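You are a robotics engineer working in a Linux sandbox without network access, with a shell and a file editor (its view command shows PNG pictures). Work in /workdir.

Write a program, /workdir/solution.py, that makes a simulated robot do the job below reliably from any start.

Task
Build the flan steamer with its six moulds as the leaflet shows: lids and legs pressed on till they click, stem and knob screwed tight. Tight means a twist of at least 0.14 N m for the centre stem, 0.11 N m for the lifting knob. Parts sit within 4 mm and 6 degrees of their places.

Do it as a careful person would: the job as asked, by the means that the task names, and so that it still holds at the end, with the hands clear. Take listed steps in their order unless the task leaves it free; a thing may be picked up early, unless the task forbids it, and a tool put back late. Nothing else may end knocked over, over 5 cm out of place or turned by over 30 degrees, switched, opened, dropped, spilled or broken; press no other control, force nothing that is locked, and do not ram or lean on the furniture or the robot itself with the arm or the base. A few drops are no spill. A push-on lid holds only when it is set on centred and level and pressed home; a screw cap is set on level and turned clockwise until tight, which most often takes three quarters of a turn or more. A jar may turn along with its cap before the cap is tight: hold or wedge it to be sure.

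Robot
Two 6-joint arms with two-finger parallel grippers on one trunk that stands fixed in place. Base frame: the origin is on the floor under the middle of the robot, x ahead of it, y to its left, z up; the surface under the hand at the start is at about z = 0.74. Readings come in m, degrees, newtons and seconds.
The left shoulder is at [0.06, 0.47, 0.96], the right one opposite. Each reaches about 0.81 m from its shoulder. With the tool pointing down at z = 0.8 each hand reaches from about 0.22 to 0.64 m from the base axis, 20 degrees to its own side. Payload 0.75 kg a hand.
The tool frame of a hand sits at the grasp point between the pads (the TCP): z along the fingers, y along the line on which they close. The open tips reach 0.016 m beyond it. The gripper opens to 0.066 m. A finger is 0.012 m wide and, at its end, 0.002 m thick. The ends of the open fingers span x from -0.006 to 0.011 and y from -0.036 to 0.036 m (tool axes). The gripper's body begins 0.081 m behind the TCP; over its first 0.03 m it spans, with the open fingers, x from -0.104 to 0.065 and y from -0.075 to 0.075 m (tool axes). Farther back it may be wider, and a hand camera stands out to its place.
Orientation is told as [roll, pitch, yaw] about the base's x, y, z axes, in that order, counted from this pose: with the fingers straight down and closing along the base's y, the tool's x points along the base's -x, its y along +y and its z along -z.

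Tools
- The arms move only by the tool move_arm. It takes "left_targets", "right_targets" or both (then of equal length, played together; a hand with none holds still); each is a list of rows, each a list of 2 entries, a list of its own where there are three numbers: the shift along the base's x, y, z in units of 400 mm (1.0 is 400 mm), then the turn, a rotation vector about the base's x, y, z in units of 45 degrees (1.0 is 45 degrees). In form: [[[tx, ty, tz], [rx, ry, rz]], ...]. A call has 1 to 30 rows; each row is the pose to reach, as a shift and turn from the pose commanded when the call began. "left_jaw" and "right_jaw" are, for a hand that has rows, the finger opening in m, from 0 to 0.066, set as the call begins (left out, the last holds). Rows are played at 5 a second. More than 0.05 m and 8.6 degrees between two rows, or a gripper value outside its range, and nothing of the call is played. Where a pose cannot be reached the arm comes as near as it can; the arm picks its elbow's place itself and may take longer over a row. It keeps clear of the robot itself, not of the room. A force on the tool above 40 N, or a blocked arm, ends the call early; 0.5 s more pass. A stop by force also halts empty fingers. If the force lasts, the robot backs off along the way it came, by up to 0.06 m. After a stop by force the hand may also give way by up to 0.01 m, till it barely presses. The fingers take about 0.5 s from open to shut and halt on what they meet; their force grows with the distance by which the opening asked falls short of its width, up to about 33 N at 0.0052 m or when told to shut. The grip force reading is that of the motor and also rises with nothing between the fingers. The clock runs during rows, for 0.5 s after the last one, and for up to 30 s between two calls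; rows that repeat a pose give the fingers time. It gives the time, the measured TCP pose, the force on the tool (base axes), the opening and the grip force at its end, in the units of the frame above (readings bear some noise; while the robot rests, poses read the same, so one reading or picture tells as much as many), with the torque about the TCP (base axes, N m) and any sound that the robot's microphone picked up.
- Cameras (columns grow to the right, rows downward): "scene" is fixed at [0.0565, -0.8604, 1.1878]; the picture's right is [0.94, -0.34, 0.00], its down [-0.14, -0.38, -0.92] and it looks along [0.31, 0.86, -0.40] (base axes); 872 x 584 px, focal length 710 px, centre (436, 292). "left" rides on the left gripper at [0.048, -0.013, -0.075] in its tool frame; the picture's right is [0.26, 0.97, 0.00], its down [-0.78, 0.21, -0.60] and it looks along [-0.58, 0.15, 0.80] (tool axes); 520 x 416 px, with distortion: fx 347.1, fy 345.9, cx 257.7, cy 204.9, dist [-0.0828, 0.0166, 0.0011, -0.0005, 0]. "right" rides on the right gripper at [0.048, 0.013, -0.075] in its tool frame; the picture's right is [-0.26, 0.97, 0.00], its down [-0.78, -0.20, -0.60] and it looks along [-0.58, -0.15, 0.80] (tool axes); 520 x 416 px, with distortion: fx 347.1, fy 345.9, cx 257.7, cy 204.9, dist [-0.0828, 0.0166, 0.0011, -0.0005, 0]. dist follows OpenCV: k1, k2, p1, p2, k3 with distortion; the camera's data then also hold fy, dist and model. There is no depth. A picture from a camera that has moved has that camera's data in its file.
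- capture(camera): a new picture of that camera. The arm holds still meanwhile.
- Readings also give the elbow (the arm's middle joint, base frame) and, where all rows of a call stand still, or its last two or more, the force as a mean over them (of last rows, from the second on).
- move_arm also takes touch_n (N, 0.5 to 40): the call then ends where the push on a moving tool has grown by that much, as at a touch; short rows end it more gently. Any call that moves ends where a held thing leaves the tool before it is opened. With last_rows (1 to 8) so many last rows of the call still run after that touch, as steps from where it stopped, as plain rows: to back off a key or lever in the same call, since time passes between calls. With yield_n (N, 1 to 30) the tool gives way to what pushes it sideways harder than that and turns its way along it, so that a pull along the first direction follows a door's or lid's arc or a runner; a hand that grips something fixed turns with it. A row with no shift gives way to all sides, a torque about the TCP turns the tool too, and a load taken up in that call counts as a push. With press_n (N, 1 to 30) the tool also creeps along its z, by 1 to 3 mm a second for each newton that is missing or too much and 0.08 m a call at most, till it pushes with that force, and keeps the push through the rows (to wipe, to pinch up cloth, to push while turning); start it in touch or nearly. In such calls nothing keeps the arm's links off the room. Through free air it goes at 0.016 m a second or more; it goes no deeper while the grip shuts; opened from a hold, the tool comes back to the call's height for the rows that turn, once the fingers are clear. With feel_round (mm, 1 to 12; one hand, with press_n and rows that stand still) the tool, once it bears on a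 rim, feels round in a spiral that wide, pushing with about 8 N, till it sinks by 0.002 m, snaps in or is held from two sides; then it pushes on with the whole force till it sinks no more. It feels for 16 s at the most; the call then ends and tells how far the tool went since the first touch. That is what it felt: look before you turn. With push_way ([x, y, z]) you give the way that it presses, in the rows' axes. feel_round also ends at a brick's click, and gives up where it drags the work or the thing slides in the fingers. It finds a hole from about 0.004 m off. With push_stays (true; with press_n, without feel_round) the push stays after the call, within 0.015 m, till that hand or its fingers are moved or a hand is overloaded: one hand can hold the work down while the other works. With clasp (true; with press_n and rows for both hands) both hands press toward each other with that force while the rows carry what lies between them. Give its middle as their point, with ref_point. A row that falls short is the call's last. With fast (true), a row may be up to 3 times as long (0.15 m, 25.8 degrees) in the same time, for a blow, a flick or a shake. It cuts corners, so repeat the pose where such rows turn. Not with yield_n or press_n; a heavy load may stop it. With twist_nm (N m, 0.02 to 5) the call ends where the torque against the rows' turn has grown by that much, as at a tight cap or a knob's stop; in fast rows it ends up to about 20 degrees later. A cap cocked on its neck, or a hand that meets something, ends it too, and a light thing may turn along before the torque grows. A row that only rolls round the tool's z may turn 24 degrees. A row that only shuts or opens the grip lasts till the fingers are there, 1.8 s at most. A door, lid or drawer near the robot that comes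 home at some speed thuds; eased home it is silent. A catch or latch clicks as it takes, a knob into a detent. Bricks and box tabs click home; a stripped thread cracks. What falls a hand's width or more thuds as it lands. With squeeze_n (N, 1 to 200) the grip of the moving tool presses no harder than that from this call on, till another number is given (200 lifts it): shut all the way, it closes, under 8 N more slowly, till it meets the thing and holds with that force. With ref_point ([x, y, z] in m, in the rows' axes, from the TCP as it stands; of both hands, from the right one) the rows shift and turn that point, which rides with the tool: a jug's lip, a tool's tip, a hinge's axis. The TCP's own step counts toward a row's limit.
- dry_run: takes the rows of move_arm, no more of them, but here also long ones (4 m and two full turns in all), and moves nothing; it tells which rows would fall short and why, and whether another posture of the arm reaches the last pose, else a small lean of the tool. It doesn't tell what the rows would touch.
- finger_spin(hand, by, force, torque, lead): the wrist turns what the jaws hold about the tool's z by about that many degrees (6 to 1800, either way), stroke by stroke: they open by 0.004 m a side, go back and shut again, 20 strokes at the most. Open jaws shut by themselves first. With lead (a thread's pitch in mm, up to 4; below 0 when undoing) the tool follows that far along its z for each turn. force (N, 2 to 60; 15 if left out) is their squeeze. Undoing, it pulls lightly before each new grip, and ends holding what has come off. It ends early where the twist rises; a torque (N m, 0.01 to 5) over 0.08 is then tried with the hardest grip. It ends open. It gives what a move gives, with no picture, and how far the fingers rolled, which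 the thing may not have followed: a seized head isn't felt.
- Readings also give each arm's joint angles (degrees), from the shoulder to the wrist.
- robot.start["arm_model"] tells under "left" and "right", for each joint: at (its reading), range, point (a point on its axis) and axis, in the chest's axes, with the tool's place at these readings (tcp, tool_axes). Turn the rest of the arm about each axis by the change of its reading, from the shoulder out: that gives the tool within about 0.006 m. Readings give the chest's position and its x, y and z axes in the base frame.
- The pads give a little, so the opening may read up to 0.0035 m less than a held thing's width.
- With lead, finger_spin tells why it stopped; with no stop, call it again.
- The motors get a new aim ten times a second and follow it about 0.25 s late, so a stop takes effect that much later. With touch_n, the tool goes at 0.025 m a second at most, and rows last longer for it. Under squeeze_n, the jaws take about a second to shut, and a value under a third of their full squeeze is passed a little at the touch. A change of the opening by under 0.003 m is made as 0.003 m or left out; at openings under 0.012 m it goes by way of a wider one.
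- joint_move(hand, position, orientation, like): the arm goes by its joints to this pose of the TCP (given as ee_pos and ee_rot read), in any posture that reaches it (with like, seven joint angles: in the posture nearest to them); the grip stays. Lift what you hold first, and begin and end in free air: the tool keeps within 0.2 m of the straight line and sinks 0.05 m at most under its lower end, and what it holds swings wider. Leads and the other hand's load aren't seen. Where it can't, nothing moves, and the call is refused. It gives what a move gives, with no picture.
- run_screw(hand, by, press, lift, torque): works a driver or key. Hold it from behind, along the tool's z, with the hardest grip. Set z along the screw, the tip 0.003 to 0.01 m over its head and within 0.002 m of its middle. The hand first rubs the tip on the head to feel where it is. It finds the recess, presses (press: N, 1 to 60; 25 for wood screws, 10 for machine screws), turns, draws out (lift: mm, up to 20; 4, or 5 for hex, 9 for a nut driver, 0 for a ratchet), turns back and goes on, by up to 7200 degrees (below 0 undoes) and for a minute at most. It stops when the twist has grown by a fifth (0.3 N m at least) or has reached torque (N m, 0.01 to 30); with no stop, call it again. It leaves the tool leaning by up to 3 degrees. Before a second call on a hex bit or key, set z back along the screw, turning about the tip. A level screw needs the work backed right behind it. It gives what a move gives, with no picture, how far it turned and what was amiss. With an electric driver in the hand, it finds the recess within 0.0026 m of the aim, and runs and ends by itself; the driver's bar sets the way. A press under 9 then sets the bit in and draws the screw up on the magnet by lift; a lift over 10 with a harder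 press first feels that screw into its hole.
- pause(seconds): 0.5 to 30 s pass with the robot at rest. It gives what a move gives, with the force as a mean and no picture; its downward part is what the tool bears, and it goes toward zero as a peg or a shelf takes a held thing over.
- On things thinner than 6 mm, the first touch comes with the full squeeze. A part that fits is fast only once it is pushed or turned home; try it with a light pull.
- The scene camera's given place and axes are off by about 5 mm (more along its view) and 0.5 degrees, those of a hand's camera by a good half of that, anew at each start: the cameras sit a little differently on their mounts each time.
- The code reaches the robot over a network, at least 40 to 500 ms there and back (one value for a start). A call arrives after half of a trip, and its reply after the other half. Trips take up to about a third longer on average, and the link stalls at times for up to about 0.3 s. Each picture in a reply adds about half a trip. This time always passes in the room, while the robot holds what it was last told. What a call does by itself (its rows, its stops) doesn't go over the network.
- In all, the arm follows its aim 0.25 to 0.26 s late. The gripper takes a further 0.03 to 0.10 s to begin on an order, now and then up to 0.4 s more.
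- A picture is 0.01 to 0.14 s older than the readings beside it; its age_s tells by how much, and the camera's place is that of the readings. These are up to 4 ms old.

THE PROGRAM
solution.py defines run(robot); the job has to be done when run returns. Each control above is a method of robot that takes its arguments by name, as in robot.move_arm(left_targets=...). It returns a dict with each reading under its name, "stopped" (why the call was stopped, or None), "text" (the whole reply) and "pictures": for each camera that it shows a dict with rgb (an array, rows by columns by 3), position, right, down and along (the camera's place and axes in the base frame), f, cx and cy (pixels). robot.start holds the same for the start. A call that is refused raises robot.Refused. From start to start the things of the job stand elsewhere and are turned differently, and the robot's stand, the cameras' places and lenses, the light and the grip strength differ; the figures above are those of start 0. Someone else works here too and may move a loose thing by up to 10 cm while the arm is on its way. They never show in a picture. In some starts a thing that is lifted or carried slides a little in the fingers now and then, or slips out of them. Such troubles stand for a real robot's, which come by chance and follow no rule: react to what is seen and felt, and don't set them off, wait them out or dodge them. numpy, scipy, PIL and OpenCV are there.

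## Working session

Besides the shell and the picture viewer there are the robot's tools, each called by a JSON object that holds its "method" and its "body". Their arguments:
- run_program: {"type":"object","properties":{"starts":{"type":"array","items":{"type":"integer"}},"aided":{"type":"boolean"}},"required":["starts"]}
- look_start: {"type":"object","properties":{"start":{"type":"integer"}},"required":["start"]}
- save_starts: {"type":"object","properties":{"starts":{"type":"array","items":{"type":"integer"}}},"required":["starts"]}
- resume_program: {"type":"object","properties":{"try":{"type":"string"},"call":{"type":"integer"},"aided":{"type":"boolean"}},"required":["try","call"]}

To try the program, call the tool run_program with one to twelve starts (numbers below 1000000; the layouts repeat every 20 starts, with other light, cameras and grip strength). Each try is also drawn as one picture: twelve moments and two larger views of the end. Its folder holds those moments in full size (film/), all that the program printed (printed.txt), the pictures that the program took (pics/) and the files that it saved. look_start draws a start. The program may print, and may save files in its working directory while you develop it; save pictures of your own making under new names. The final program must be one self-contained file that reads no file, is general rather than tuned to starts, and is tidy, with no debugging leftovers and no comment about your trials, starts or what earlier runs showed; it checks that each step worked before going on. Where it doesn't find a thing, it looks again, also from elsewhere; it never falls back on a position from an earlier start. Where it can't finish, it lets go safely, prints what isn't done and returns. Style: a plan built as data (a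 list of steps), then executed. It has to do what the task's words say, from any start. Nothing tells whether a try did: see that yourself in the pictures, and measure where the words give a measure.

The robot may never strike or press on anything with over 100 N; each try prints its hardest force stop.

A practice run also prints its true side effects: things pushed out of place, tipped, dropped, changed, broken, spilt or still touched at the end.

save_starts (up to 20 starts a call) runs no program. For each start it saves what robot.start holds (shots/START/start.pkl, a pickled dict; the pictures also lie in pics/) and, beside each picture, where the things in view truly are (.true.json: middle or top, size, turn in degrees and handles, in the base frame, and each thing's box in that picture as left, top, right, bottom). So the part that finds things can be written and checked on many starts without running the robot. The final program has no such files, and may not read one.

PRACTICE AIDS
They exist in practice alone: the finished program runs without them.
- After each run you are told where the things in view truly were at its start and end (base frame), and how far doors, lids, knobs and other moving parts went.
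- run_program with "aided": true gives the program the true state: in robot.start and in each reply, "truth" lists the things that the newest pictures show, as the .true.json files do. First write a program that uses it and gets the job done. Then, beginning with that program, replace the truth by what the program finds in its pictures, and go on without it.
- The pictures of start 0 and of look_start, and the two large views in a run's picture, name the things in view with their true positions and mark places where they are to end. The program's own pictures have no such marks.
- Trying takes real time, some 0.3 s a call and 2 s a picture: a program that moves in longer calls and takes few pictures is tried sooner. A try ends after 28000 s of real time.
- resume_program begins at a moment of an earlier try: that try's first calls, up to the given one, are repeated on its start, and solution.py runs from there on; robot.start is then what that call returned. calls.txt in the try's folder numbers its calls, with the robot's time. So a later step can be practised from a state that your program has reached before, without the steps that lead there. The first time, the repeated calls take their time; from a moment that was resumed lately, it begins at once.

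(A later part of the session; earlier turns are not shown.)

View /workdir/tmp/sc0.png

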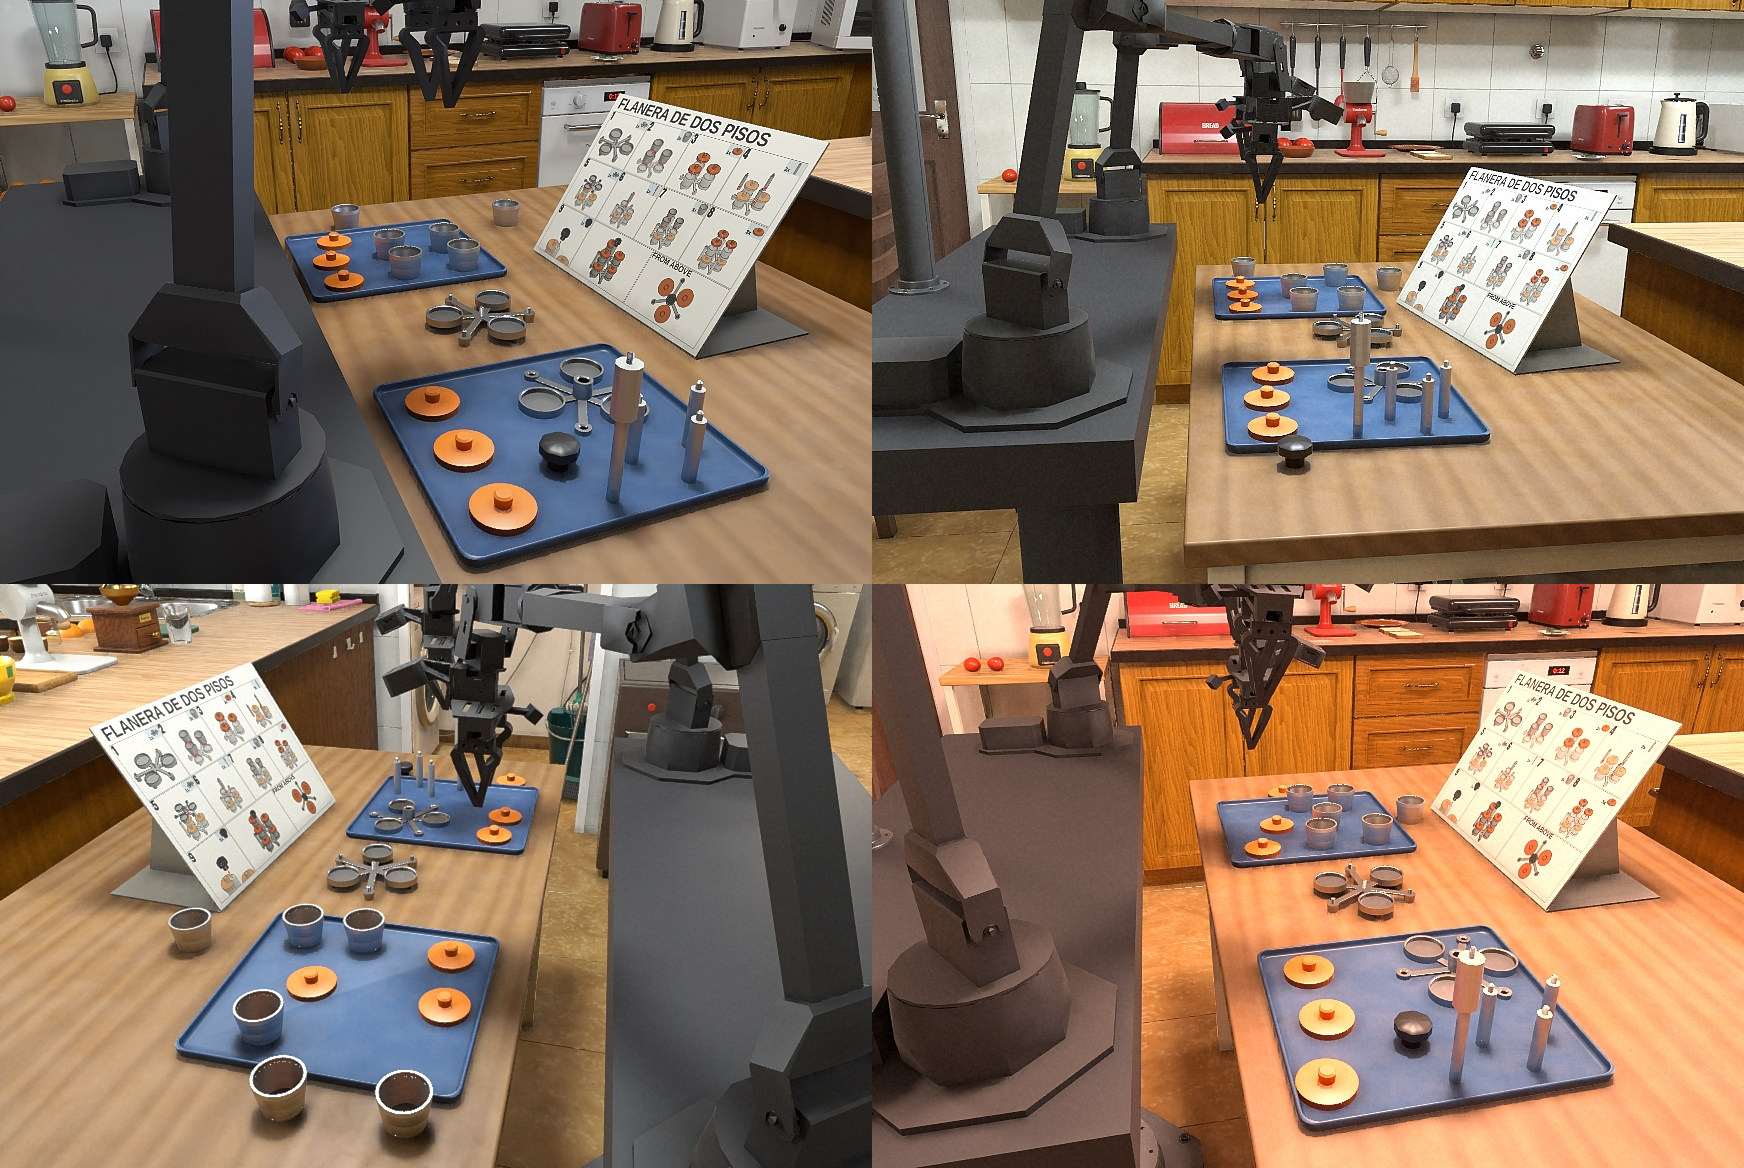

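View /workdir/tmp/leaf0.png

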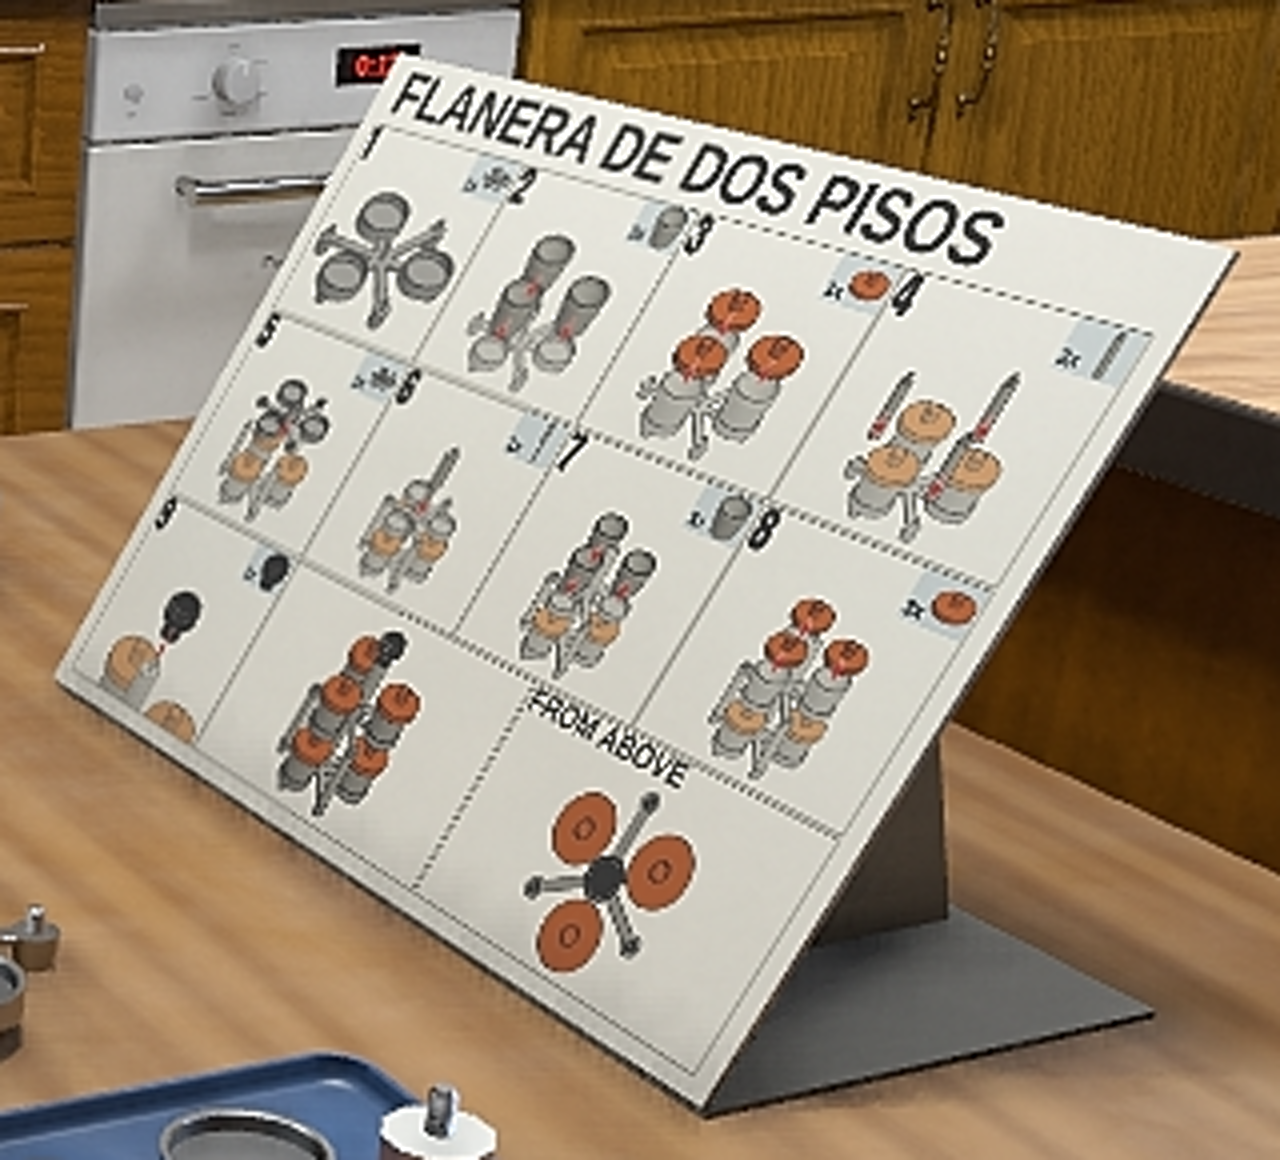

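View /workdir/tmp/sc4.png

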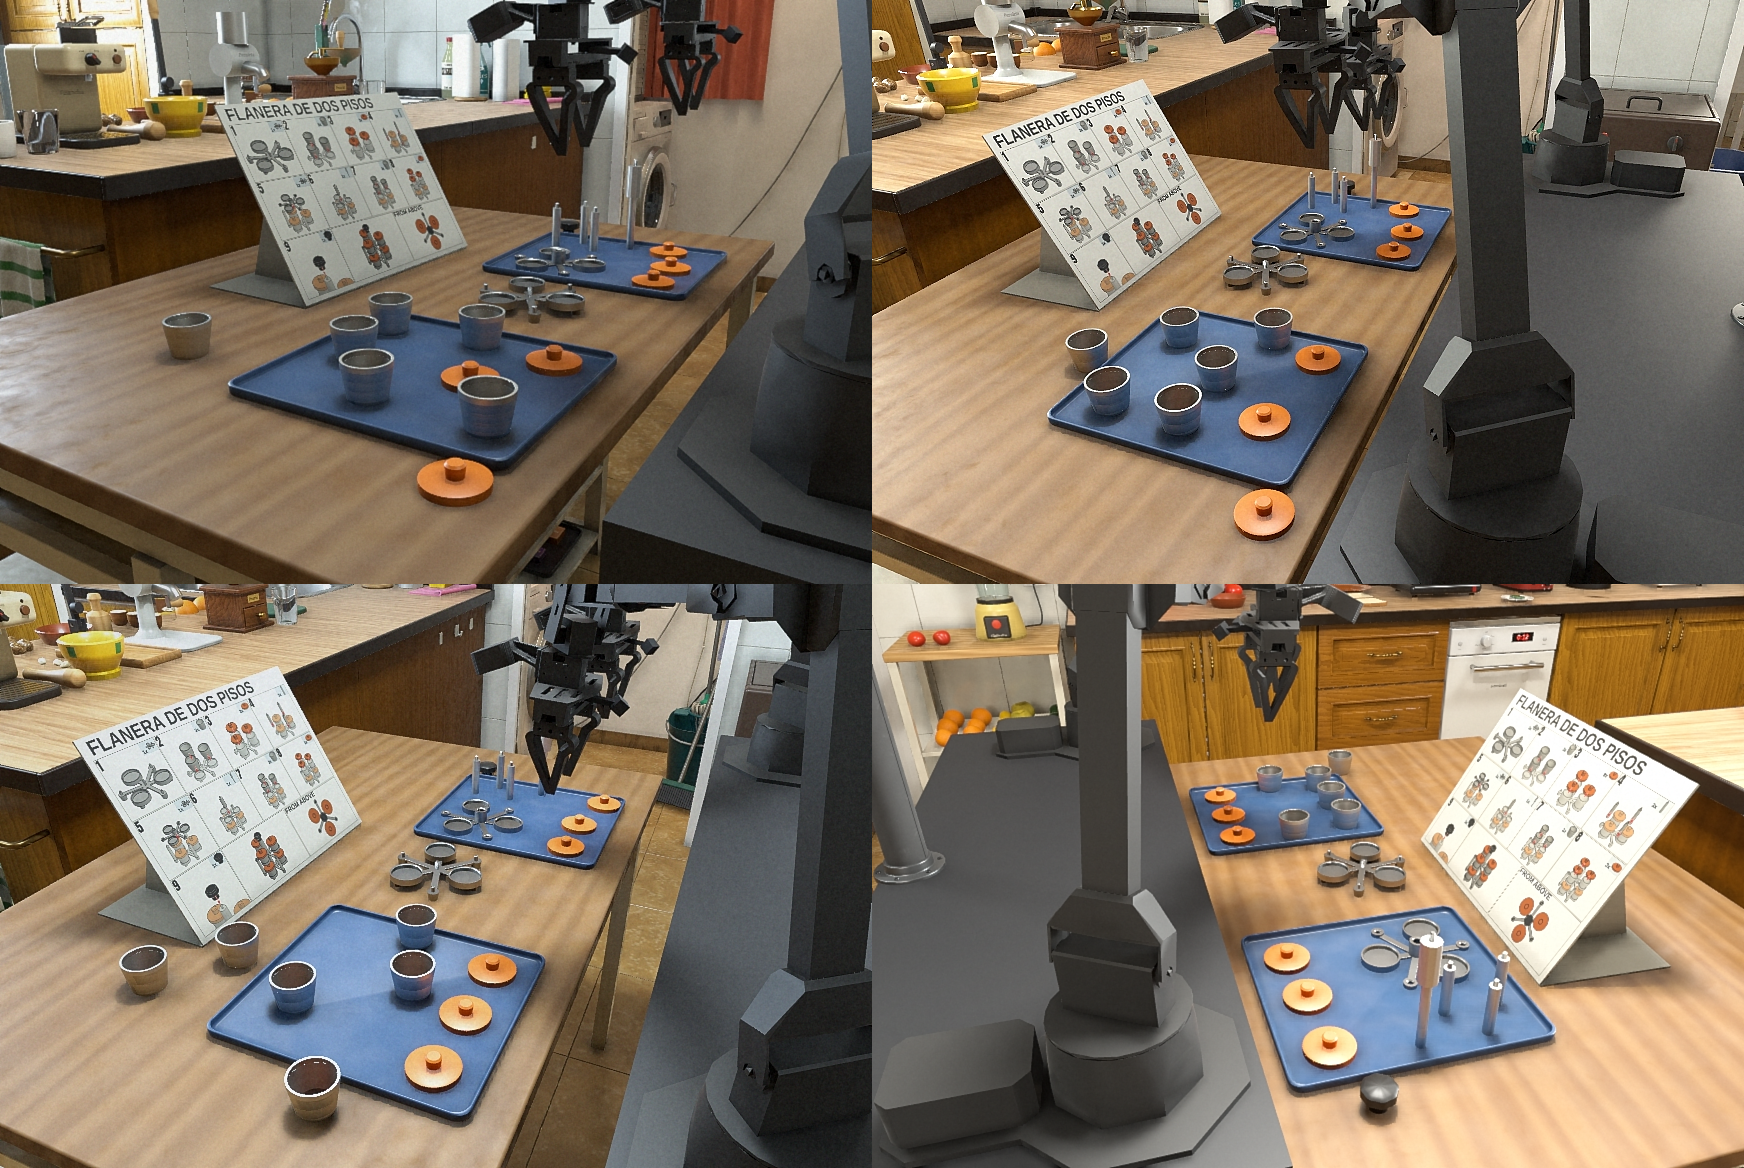

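View /workdir/tmp/sc8.png

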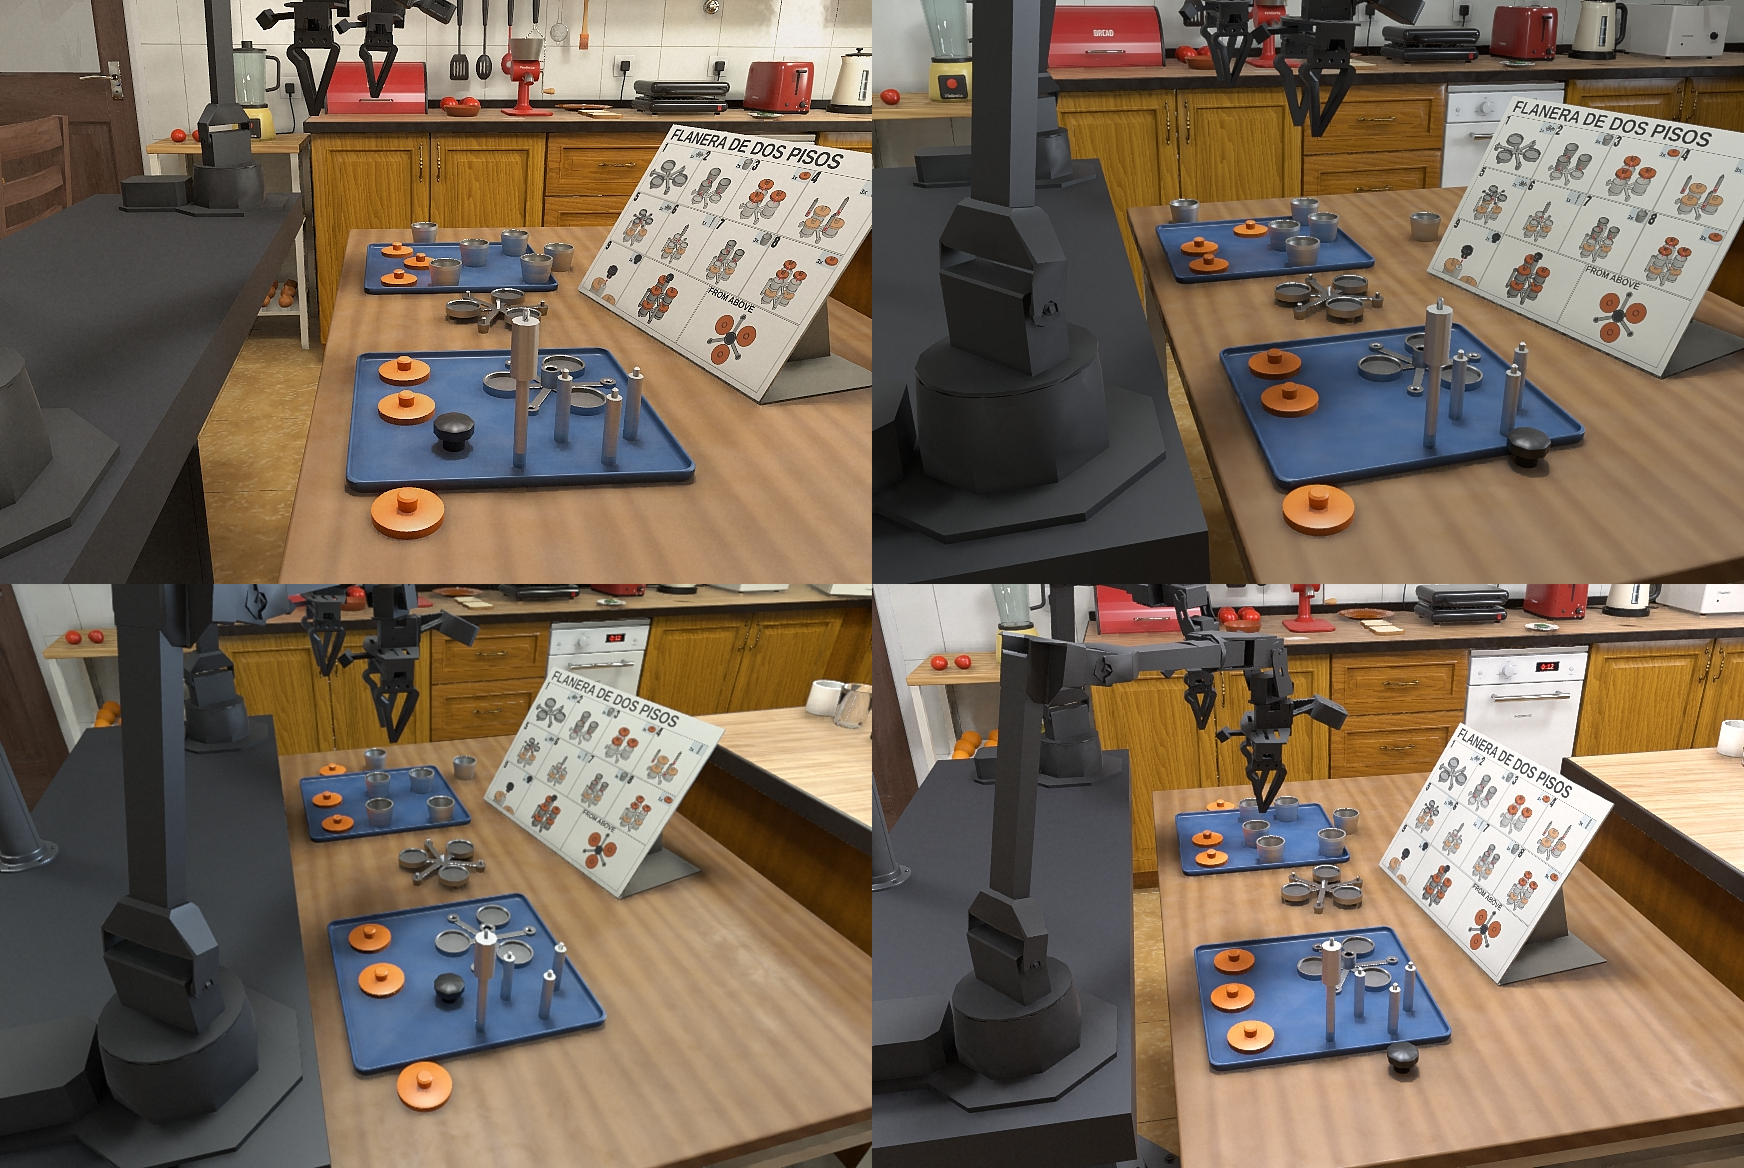

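View /workdir/tmp/sc12.png

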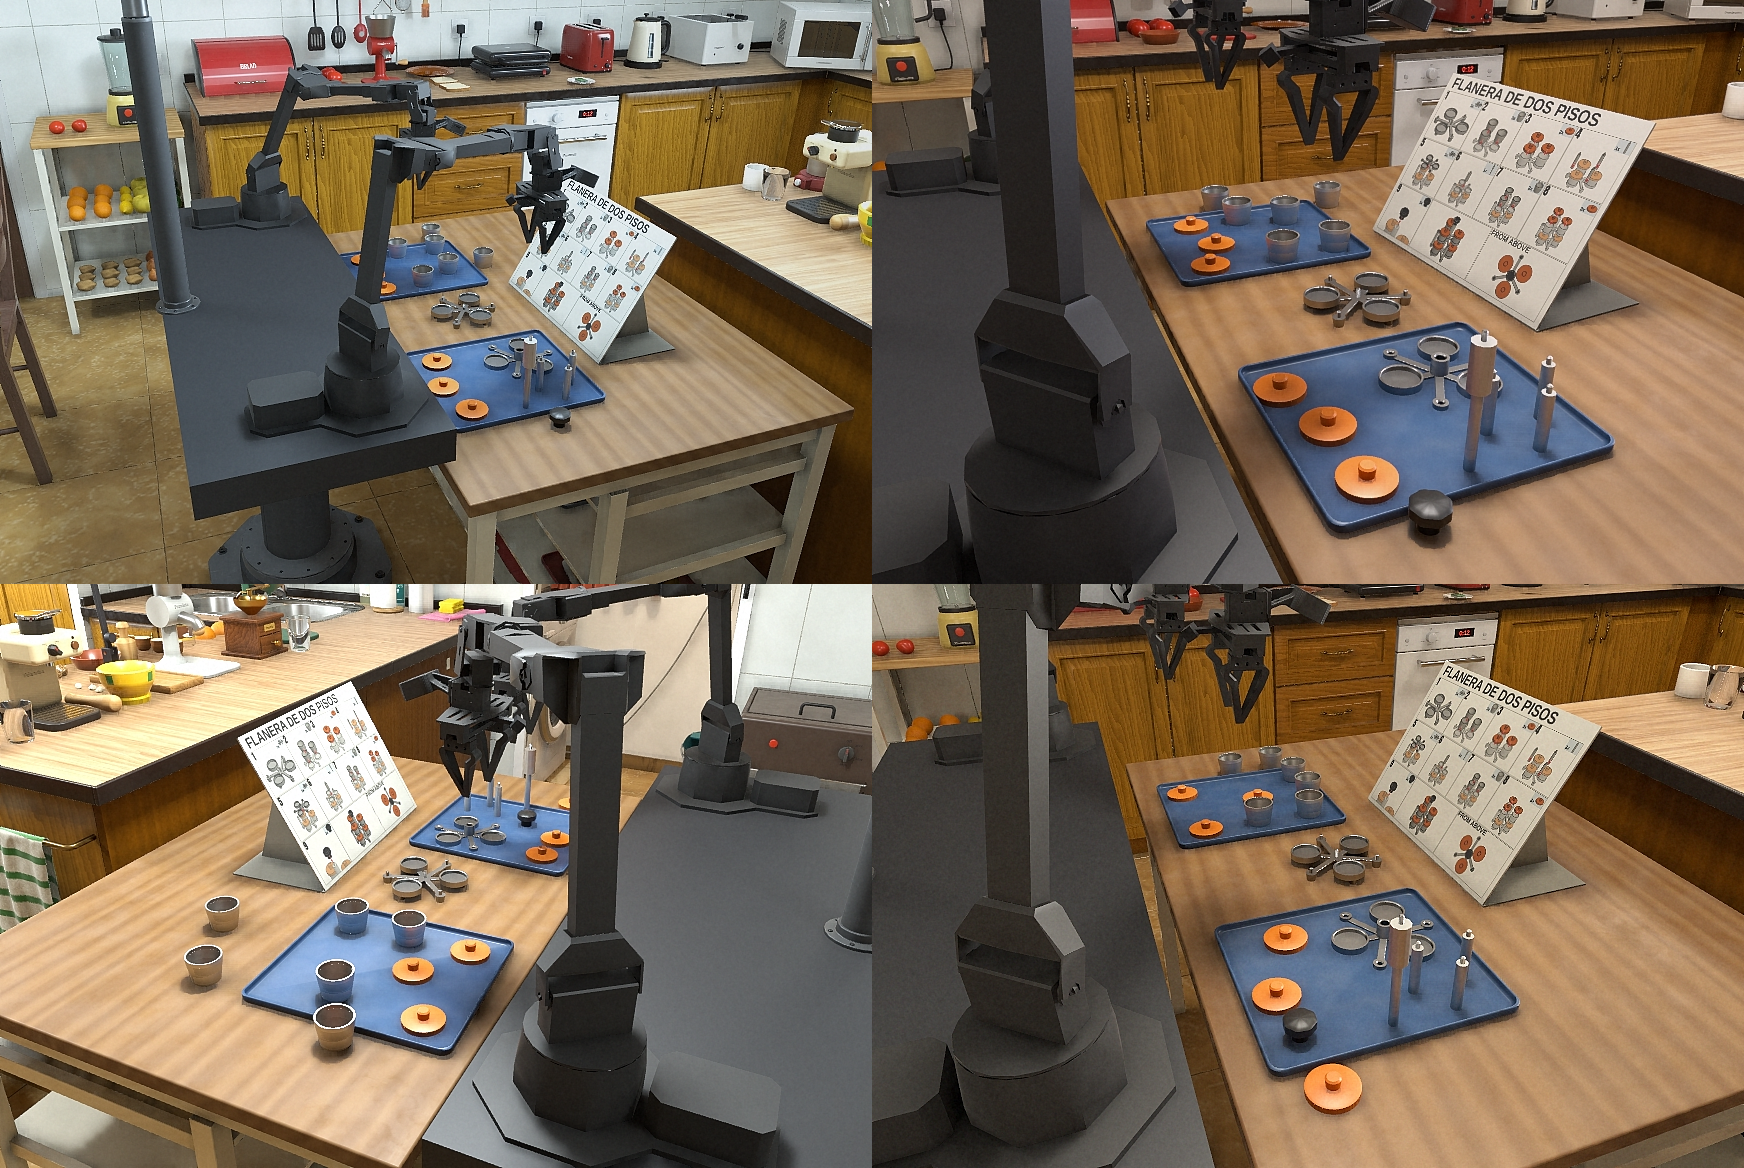

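View /workdir/tmp/sc16.png

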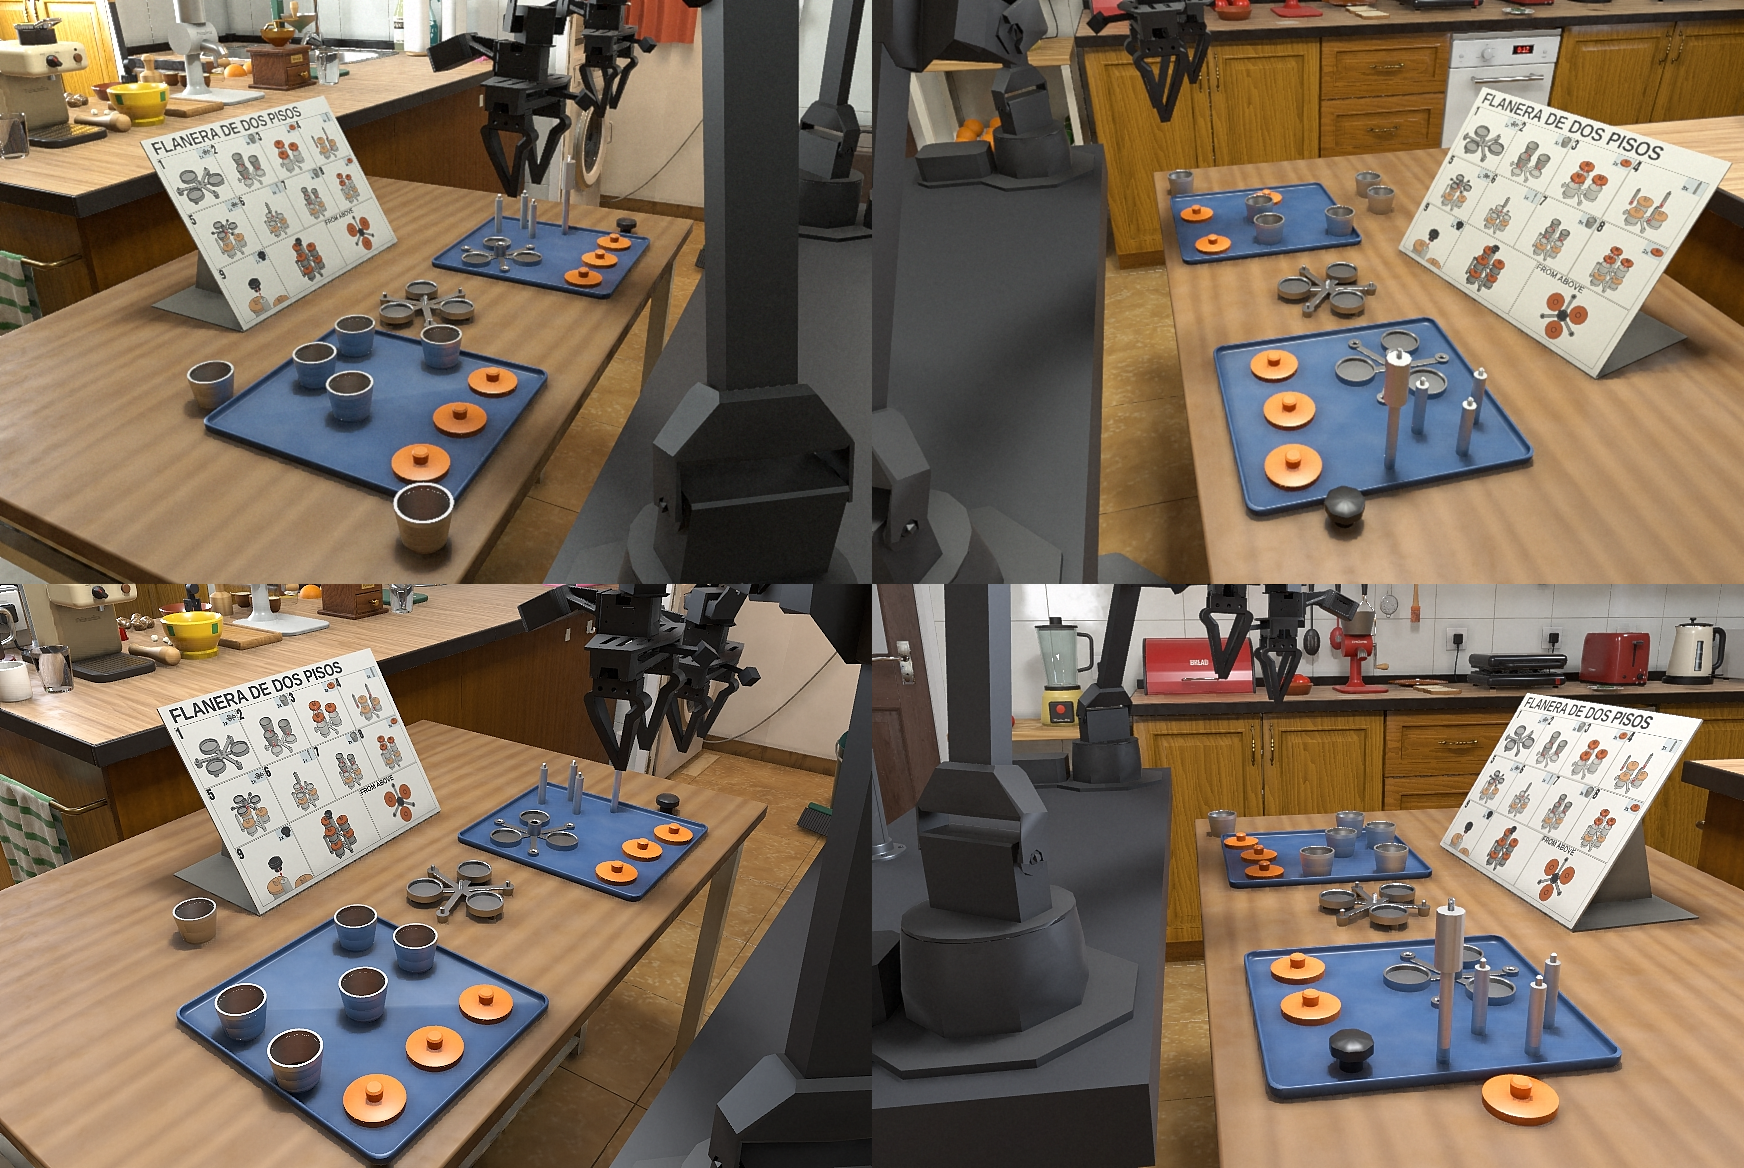

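```bash
cd /workdir; python3 -c "
import json,glob
for i in range(20):
    th={}
    for f in glob.glob(f'shots/{i}/pics/*.true.json'):
        for t in json.load(open(f))['things']:
            th[(t['name'],tuple(t['centre']))]=t
    c=json.load(open(f'shots/{i}/pics/000_scene.json'))
    print(i,'cam',c['position'],c['f'])
    by={}
    for (n,c),t in th.items(): by.setdefault(n,[]).append(t)
    s=''
    for n in sorted(by):
        s+=' | '+n.split()[-1]+' '+' '.join('%d,%d'%(round(t['centre'][0]*1000),round(t['centre'][1]*1000))+('/%d'%t['yaw'] if 'steamer' in n else '')+('' if t['foot_top_z'][0]>0.742 else '*') for t in by[n])
    print(s)
    if i<3: print({n:(by[n][0]['size'],by[n][0]['foot_top_z']) for n in by})
"
```

```text
0 cam [0.0565, -0.8604, 1.1878] 709.9
 | lid 298,337 273,245 273,153 286,-220 287,-312 287,-404 | mould 644,351* 475,245 475,155 342,427* 375,245 375,155 | leg 509,-379 475,-423 | base 423,-40/-102* | shelf 453,-261/-90
{'steamer base': ([0.142, 0.155, 0.027], [0.74, 0.767]), 'pudding mould': ([0.054, 0.054, 0.042], [0.74, 0.782]), 'steamer shelf': ([0.142, 0.155, 0.024], [0.744, 0.768]), 'mould lid': ([0.061, 0.061, 0.022], [0.744, 0.766]), 'shelf leg': ([0.014, 0.014, 0.077], [0.744, 0.821])}
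1 cam [0.2436, -1.3056, 1.157] 802.3
 | lid 316,333 316,241 317,149 339,-213 323,-305 323,-397 | mould 518,332 627,303* 515,131 327,426* 418,242 425,128 | leg 545,-373 510,-417 | base 501,-12/-94* | shelf 489,-255/-90
{'steamer base': ([0.142, 0.155, 0.027], [0.74, 0.767]), 'pudding mould': ([0.054, 0.054, 0.042], [0.744, 0.786]), 'steamer shelf': ([0.142, 0.155, 0.024], [0.744, 0.768]), 'mould lid': ([0.061, 0.061, 0.022], [0.744, 0.766]), 'shelf leg': ([0.014, 0.014, 0.077], [0.744, 0.821])}
2 cam [0.2312, 0.8119, 1.2727] 675.3
 | lid 360,202 529,196 373,103 373,-263 365,-346 379,-534* | mould 551,288 721,143* 575,105 488,375* 363,367* 492,98 | leg 595,-423 560,-467 | base 539,-91/-109* | shelf 539,-305/-90
{'steamer base': ([0.142, 0.155, 0.027], [0.74, 0.767]), 'pudding mould': ([0.054, 0.054, 0.042], [0.744, 0.786]), 'steamer shelf': ([0.142, 0.155, 0.024], [0.744, 0.768]), 'mould lid': ([0.061, 0.061, 0.022], [0.744, 0.766]), 'shelf leg': ([0.014, 0.014, 0.077], [0.744, 0.821])}
3 cam [0.2277, -0.961, 1.2148] 662.8
 | lid 414,150 457,327* 373,53 373,-313 373,-405 350,-499 | mould 554,223 669,143* 575,55 475,235 503,126 475,55 | leg 595,-473 560,-517 | base 498,-126/-118* | shelf 553,-342/89
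4 cam [0.0653, 0.9658, 1.0759] 802.3
 | lid 342,473* 429,291 373,203 373,-163 373,-255 405,-356 | mould 753,375* 575,295 592,198 499,376 364,377 472,186 | leg 595,-323 560,-367 | base 492,8/-90* | shelf 539,-205/-90
5 cam [0.0435, 0.8636, 1.2696] 681.6
 | lid 274,424* 334,297 323,153 323,-213 323,-305 358,-411 | mould 525,335 523,174 611,265* 425,335 425,245 399,130 | leg 545,-373 510,-417 | base 505,-66/-94* | shelf 489,-255/-90
6 cam [0.1539, 0.8855, 1.303] 709.8
 | lid 373,387 373,295 373,203 373,-163 373,-255 351,-361 | mould 753,394* 567,353 683,305* 449,276 464,475* 490,178 | leg 595,-323 560,-367 | base 536,0/-102* | shelf 539,-205/-90
7 cam [0.0871, -0.9486, 1.2995] 706.0
 | lid 273,337 273,245 273,153 268,-222 273,-305 273,-397 | mould 475,335 475,245 475,155 380,359 550,421* 372,135 | leg 495,-373 460,-417 | base 446,-19/-84* | shelf 439,-255/-90
8 cam [0.3604, -0.8843, 1.1042] 713.7
 | lid 373,437 414,355 373,253 373,-113 373,-205 369,-383* | mould 598,426 663,334* 604,248 512,358 430,518* 449,227 | leg 595,-273 560,-317 | base 516,94/-86* | shelf 540,-155/-90
9 cam [0.1052, -1.0362, 1.1661] 802.3
 | lid 418,321 312,242 312,150 323,-213 291,-484* 317,-299 | mould 530,358 712,222* 532,252 316,420* 453,222 457,124 | leg 545,-373 510,-417 | base 450,-28/-114* | shelf 489,-255/-90
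10 cam [0.1845, -0.9041, 1.3044] 597.3
 | lid 265,266 295,426* 273,153 273,-213 273,-305 288,-481* | mould 588,330* 473,275 475,126 398,426* 376,275 356,146 | leg 495,-373 460,-417 | base 432,-38/-114* | shelf 440,-255/-90
11 cam [0.2246, -1.2451, 1.4087] 802.3
 | lid 367,420* 323,245 323,153 323,-213 310,-305 323,-397 | mould 500,332 610,250* 555,143 425,335 418,213 434,131 | leg 545,-373 510,-417 | base 505,-11/-79* | shelf 489,-255/-90
12 cam [-0.2468, -1.6006, 1.6073] 802.3
 | lid 273,287 273,195 273,103 273,-263 251,-356 273,-447 | mould 475,285 567,168* 462,155 372,295 498,376* 375,105 | leg 495,-423 460,-467 | base 412,-71/-96* | shelf 439,-305/-90
13 cam [0.0611, -0.8984, 1.2193] 739.6
 | lid 338,335 356,235 323,153 300,-220 323,-305 323,-397 | mould 619,371* 506,305 537,153 425,335 410,426* 441,143 | leg 545,-373 510,-417 | base 484,-45/-108* | shelf 489,-255/-90
14 cam [-0.0738, 1.1211, 1.4195] 802.3
 | lid 306,335 371,236 315,151 325,-223 323,-305 349,-507* | mould 640,376* 711,244* 517,163 394,416* 445,331 417,158 | leg 545,-373 510,-417 | base 481,-33/-71* | shelf 489,-255/-90
15 cam [0.1402, -0.9263, 1.2947] 653.3
 | lid 311,329 451,255 323,153 356,-219 309,-328 323,-483* | mould 553,334 554,243 525,155 531,427* 435,417* 425,155 | leg 545,-373 510,-417 | base 506,-32/-119* | shelf 489,-255/-90
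16 cam [0.0637, 0.832, 1.221] 733.5
 | lid 373,287 373,195 373,103 373,-263 373,-355 373,-447 | mould 663,284* 575,195 575,105 322,372* 495,235 457,80 | leg 595,-423 560,-467 | base 553,-52/-85* | shelf 539,-305/-90
17 cam [0.2615, -0.796, 1.2711] 657.3
 | lid 341,387 487,433 355,250 389,-118 389,-208 373,-297 | mould 699,422* 697,339* 588,256 325,524* 456,343 457,253 | leg 595,-273 560,-317 | base 508,52/-101* | shelf 540,-155/-90
18 cam [0.0541, 0.812, 1.2983] 733.9
 | lid 415,437 412,345 409,253 423,-113 423,-205 405,-287 | mould 598,444 792,360* 611,250 497,460 514,342 524,238 | leg 645,-273 610,-317 | base 575,71/-106* | shelf 589,-155/-90
19 cam [0.2173, -1.0494, 1.1191] 765.8
 | lid 300,285 323,195 323,103 323,-263 323,-355 468,-534* | mould 505,312 541,225 521,77 272,377* 464,193 404,83 | leg 545,-423 510,-467 | base 457,-75/-112* | shelf 489,-305/-90
```

```bash
cd /workdir; cat > solution.py <<'EOF'
import numpy as np, pickle, time
from scipy.spatial.transform import Rotation as Rot
R0=np.diag([-1.,1,-1])
def run(robot):
    log=[]
    cmd={h:[np.array(robot.start[h+'_ee_pos']),np.eye(3)] for h in('left','right')}
    def go(h,p,rpy,jaw=None):
        p=np.array(p,float);R=Rot.from_euler('xyz',rpy,degrees=True).as_matrix()
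        d=p-cmd[h][0];rv=Rot.from_matrix(R@cmd[h][1].T).as_rotvec(degrees=True)
        n=int(max(1,np.ceil(np.linalg.norm(d)/0.03),np.ceil(np.linalg.norm(rv)/8)))
        rows=[[list(d*k/n/0.4),list(rv*k/n/45)] for k in range(1,n+1)]
        kw={h+'_targets':rows}
        if jaw is not None: kw[h+'_jaw']=jaw
        t=time.time()
        r=robot.move_arm(**kw);cmd[h]=[p,R]
        print(h,p,rpy,'->',r[h+'_ee_pos'],r[h+'_ee_rot'],r[h+'_force'],r['stopped'],list(r['pictures']),'t',r['t'],round(time.time()-t,2))
        if not log: print(r['text'],r.keys())
        log.append(r)
        return r
    def cap(c):
        t=time.time()
        r=robot.capture(camera=c)
        if len(log)<3: print(r['text'],r.keys(),time.time()-t)
        log.append(r)
    go('left',[0.33,0.25,1.0],[0,0,0]);cap('left')
    go('right',[0.42,-0.04,0.92],[0,0,0]);cap('right')
    go('right',[0.42,-0.04,0.85],[0,0,0]);cap('right')
    go('right',[0.42,-0.04,0.81],[0,0,0]);cap('right');cap('scene')
    go('right',[0.42,-0.04,0.85],[0,0,50]);cap('right')
    go('right',[0.42,-0.04,0.85],[0,0,100]);cap('right')
    go('right',[0.50,0.04,1.0],[0,-20,0]);cap('right')
    go('right',[0.50,-0.1,1.0],[0,-20,0]);cap('right')
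    go('right',[0.48,-0.1,0.9],[0,-20,0]);cap('right')
    go('right',[0.48,0.04,0.9],[0,-20,0]);cap('right')
    go('right',[0.45,-0.26,0.95],[0,0,0]);cap('right')
    go('right',[0.45,-0.26,0.86],[0,0,0]);cap('right')
    go('right',[0.45,-0.26,0.82],[0,0,0]);cap('right')
    go('right',[0.45,-0.26,0.98],[0,0,0])
    go('right',[0.40,-0.40,0.98],[0,0,0]);cap('right')
    go('right',[0.29,-0.40,0.98],[0,0,0])
    go('right',[0.29,-0.39,0.88],[0,0,0]);cap('right')
    go('right',[0.29,-0.39,0.82],[0,0,0]);cap('right')
    go('left',[0.375,0.155,0.85],[0,0,0]);cap('left')
    go('left',[0.375,0.155,0.85],[0,0,0],0.03);cap('left')
    go('left',[0.375,0.155,0.85],[0,0,0],0.0);cap('left')
    pickle.dump(log,open('log.pkl','wb'))
EOF
```

```text
(no output)
```

{"method": "run_program", "body": {"starts": [0], "aided": true}}

```text
start 0: the program ran to its end; ended at 45 s after 41 calls; force stops 0; side effects: none; picture: runs/003_start0/film.png
truly, at the start (base frame, m): steamer base middle [0.423, -0.04, 0.753], turned -102.0 degrees; pudding mould middle [0.644, 0.351, 0.761], turned 42.0 degrees; pudding mould middle [0.475, 0.245, 0.765], turned -90.0 degrees; pudding mould middle [0.475, 0.155, 0.765], turned -90.0 degrees; pudding mould middle [0.342, 0.427, 0.761], turned 44.0 degrees; pudding mould middle [0.375, 0.245, 0.765], turned -90.0 degrees; pudding mould middle [0.375, 0.155, 0.765], turned -90.0 degrees; steamer shelf middle [0.453, -0.261, 0.756], turned -90.0 degrees; mould lid middle [0.298, 0.337, 0.755], turned -13.0 degrees; mould lid middle [0.273, 0.245, 0.755], turned -90.0 degrees; mould lid middle [0.273, 0.153, 0.755], turned -90.0 degrees; mould lid middle [0.286, -0.22, 0.755], turned -90.0 degrees; mould lid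 middle [0.287, -0.312, 0.755], turned -90.0 degrees; mould lid middle [0.287, -0.404, 0.755], turned -90.0 degrees; shelf leg middle [0.509, -0.379, 0.782], turned -90.0 degrees; shelf leg middle [0.475, -0.423, 0.782], turned -90.0 degrees
truly, at the end (base frame, m): steamer base middle [0.423, -0.04, 0.753], turned -102.0 degrees; pudding mould middle [0.475, 0.245, 0.765], turned -90.0 degrees; pudding mould middle [0.475, 0.155, 0.765], turned -90.0 degrees; pudding mould middle [0.342, 0.427, 0.761], turned 44.0 degrees; pudding mould middle [0.375, 0.245, 0.765], turned -90.0 degrees; pudding mould middle [0.375, 0.155, 0.765], turned -90.0 degrees; steamer shelf middle [0.454, -0.26, 0.756], turned -89.0 degrees; mould lid middle [0.298, 0.337, 0.755], turned -13.0 degrees; mould lid middle [0.273, 0.245, 0.755], turned -90.0 degrees; mould lid middle [0.273, 0.153, 0.755], turned -90.0 degrees; mould lid middle [0.286, -0.22, 0.755], turned -90.0 degrees; mould lid middle [0.287, -0.312, 0.755], turned -90.0 degrees; mould lid middle [0.288, -0.404, 0.755], turned -90.0 degrees; shelf leg middle [0.509, -0.379, 0.782], turned -90.0 degrees; shelf leg middle [0.475, -0.423, 0.782], turned -90.0 degrees; shelf leg middle [0.439, -0.379, 0.782], turned -90.0 degrees
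', 'truth', 'pictures'])
taken dict_keys(['stopped', 'text', 'taken', 'truth', 'pictures']) 0.9945316314697266
right [ 0.42 -0.04  0.92] [0, 0, 0] -> [0.4161, -0.0422, 0.9199] [-0.5, 0.4, 0.0] [-10.1, -12.0, -2.4] None [] t 4.6 2.43
right [ 0.42 -0.04  0.85] [0, 0, 0] -> [0.4174, -0.0403, 0.8542] [-0.1, 0.1, 0.0] [1.3, 2.8, 2.7] None [] t 6.3 1.23
right [ 0.42 -0.04  0.81] [0, 0, 0] -> [0.4171, -0.0411, 0.8137] [-0.2, 0.1, 0.0] [0.5, 2.9, 2.2] None [] t 7.8 0.93
right [ 0.42 -0.04  0.85] [0, 0, 50] -> [0.4127, -0.0473, 0.8241] [0.4, 3.2, 49.8] [-1.1, -0.8, -4.3] None [] t 10.7 2.02
right [ 0.42 -0.04  0.85] [0, 0, 100] -> [0.4149, -0.0461, 0.832] [2.5, 1.6, 99.6] [-2.2, -3.6, -2.7] None [] t 13.2 2.02
right [0.5  0.04 1.  ] [0, -20, 0] -> [0.4595, -0.003, 0.9224] [-4.3, -9.0, 49.3] [-5.0, -5.9, -0.6] None [] t 15.7 2.45
right [ 0.5 -0.1  1. ] [0, -20, 0] -> [0.4587, -0.1391, 0.9123] [-4.1, -8.0, 49.1] [7.9, 6.0, 0.0] None [] t 17.9 1.85
right [ 0.48 -0.1   0.9 ] [0, -20, 0] -> [0.4409, -0.1408, 0.8338] [-4.3, -10.2, 49.1] [1.8, 1.2, 3.0] None [] t 20.0 1.61
right [0.48 0.04 0.9 ] [0, -20, 0] -> [0.4388, -0.0045, 0.8254] [-4.3, -9.5, 49.2] [-8.0, -10.7, 0.2] None [] t 22.1 1.58
right [ 0.45 -0.26  0.95] [0, 0, 0] -> [0.4089, -0.299, 0.8707] [11.1, 4.2, 47.8] [7.6, 2.6, -1.7] None [] t 25.4 2.83
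right [ 0.45 -0.26  0.86] [0, 0, 0] -> [0.4095, -0.2993, 0.7958] [10.6, 2.8, 47.8] [2.7, 1.2, 1.2] None [] t 27.2 1.42
right [ 0.45 -0.26  0.82] [0, 0, 0] -> [0.4125, -0.2994, 0.7707] [10.2, 2.3, 46.8] [-10.8, -4.5, 38.1] None [] t 28.7 2.07
right [ 0.45 -0.26  0.98] [0, 0, 0] -> [0.4129, -0.2993, 0.919] [10.8, 3.5, 46.7] [-0.6, -0.4, -3.6] None [] t 31.5 5.47
right [ 0.4  -0.4   0.98] [0, 0, 0] -> [0.3668, -0.4359, 0.9295] [10.8, 2.3, 46.7] [6.0, 0.4, -0.1] None [] t 33.2 2.0
right [ 0.29 -0.4   0.98] [0, 0, 0] -> [0.2588, -0.438, 0.9344] [10.1, 1.9, 46.7] [5.1, -0.5, 0.2] None [] t 35.2 1.59
right [ 0.29 -0.39  0.88] [0, 0, 0] -> [0.2579, -0.4276, 0.8399] [9.5, 1.2, 46.5] [1.1, -1.1, 2.7] None [] t 36.7 1.47
right [ 0.29 -0.39  0.82] [0, 0, 0] -> [0.258, -0.4268, 0.7793] [9.5, 1.1, 46.8] [2.2, 0.6, 3.0] None [] t 38.5 1.42
left [0.375 0.155 0.85 ] [0, 0, 0] -> [0.371, 0.1608, 0.8497] [0.6, 1.1, 0.0] [-3.4, 5.0, 0.8] None [] t 41.1 2.31
left [0.375 0.155 0.85 ] [0, 0, 0] -> [0.3721, 0.1592, 0.8493] [0.5, 1.0, -0.1] [-5.5, 5.1, 0.4] None [] t 42.8 1.3
left [0.375 0.155 0.85 ] [0, 0, 0] -> [0.3724, 0.1588, 0.8494] [0.4, 1.0, -0.1] [-2.7, 3.4, 1.1] None [] t 44.3 1.16
```

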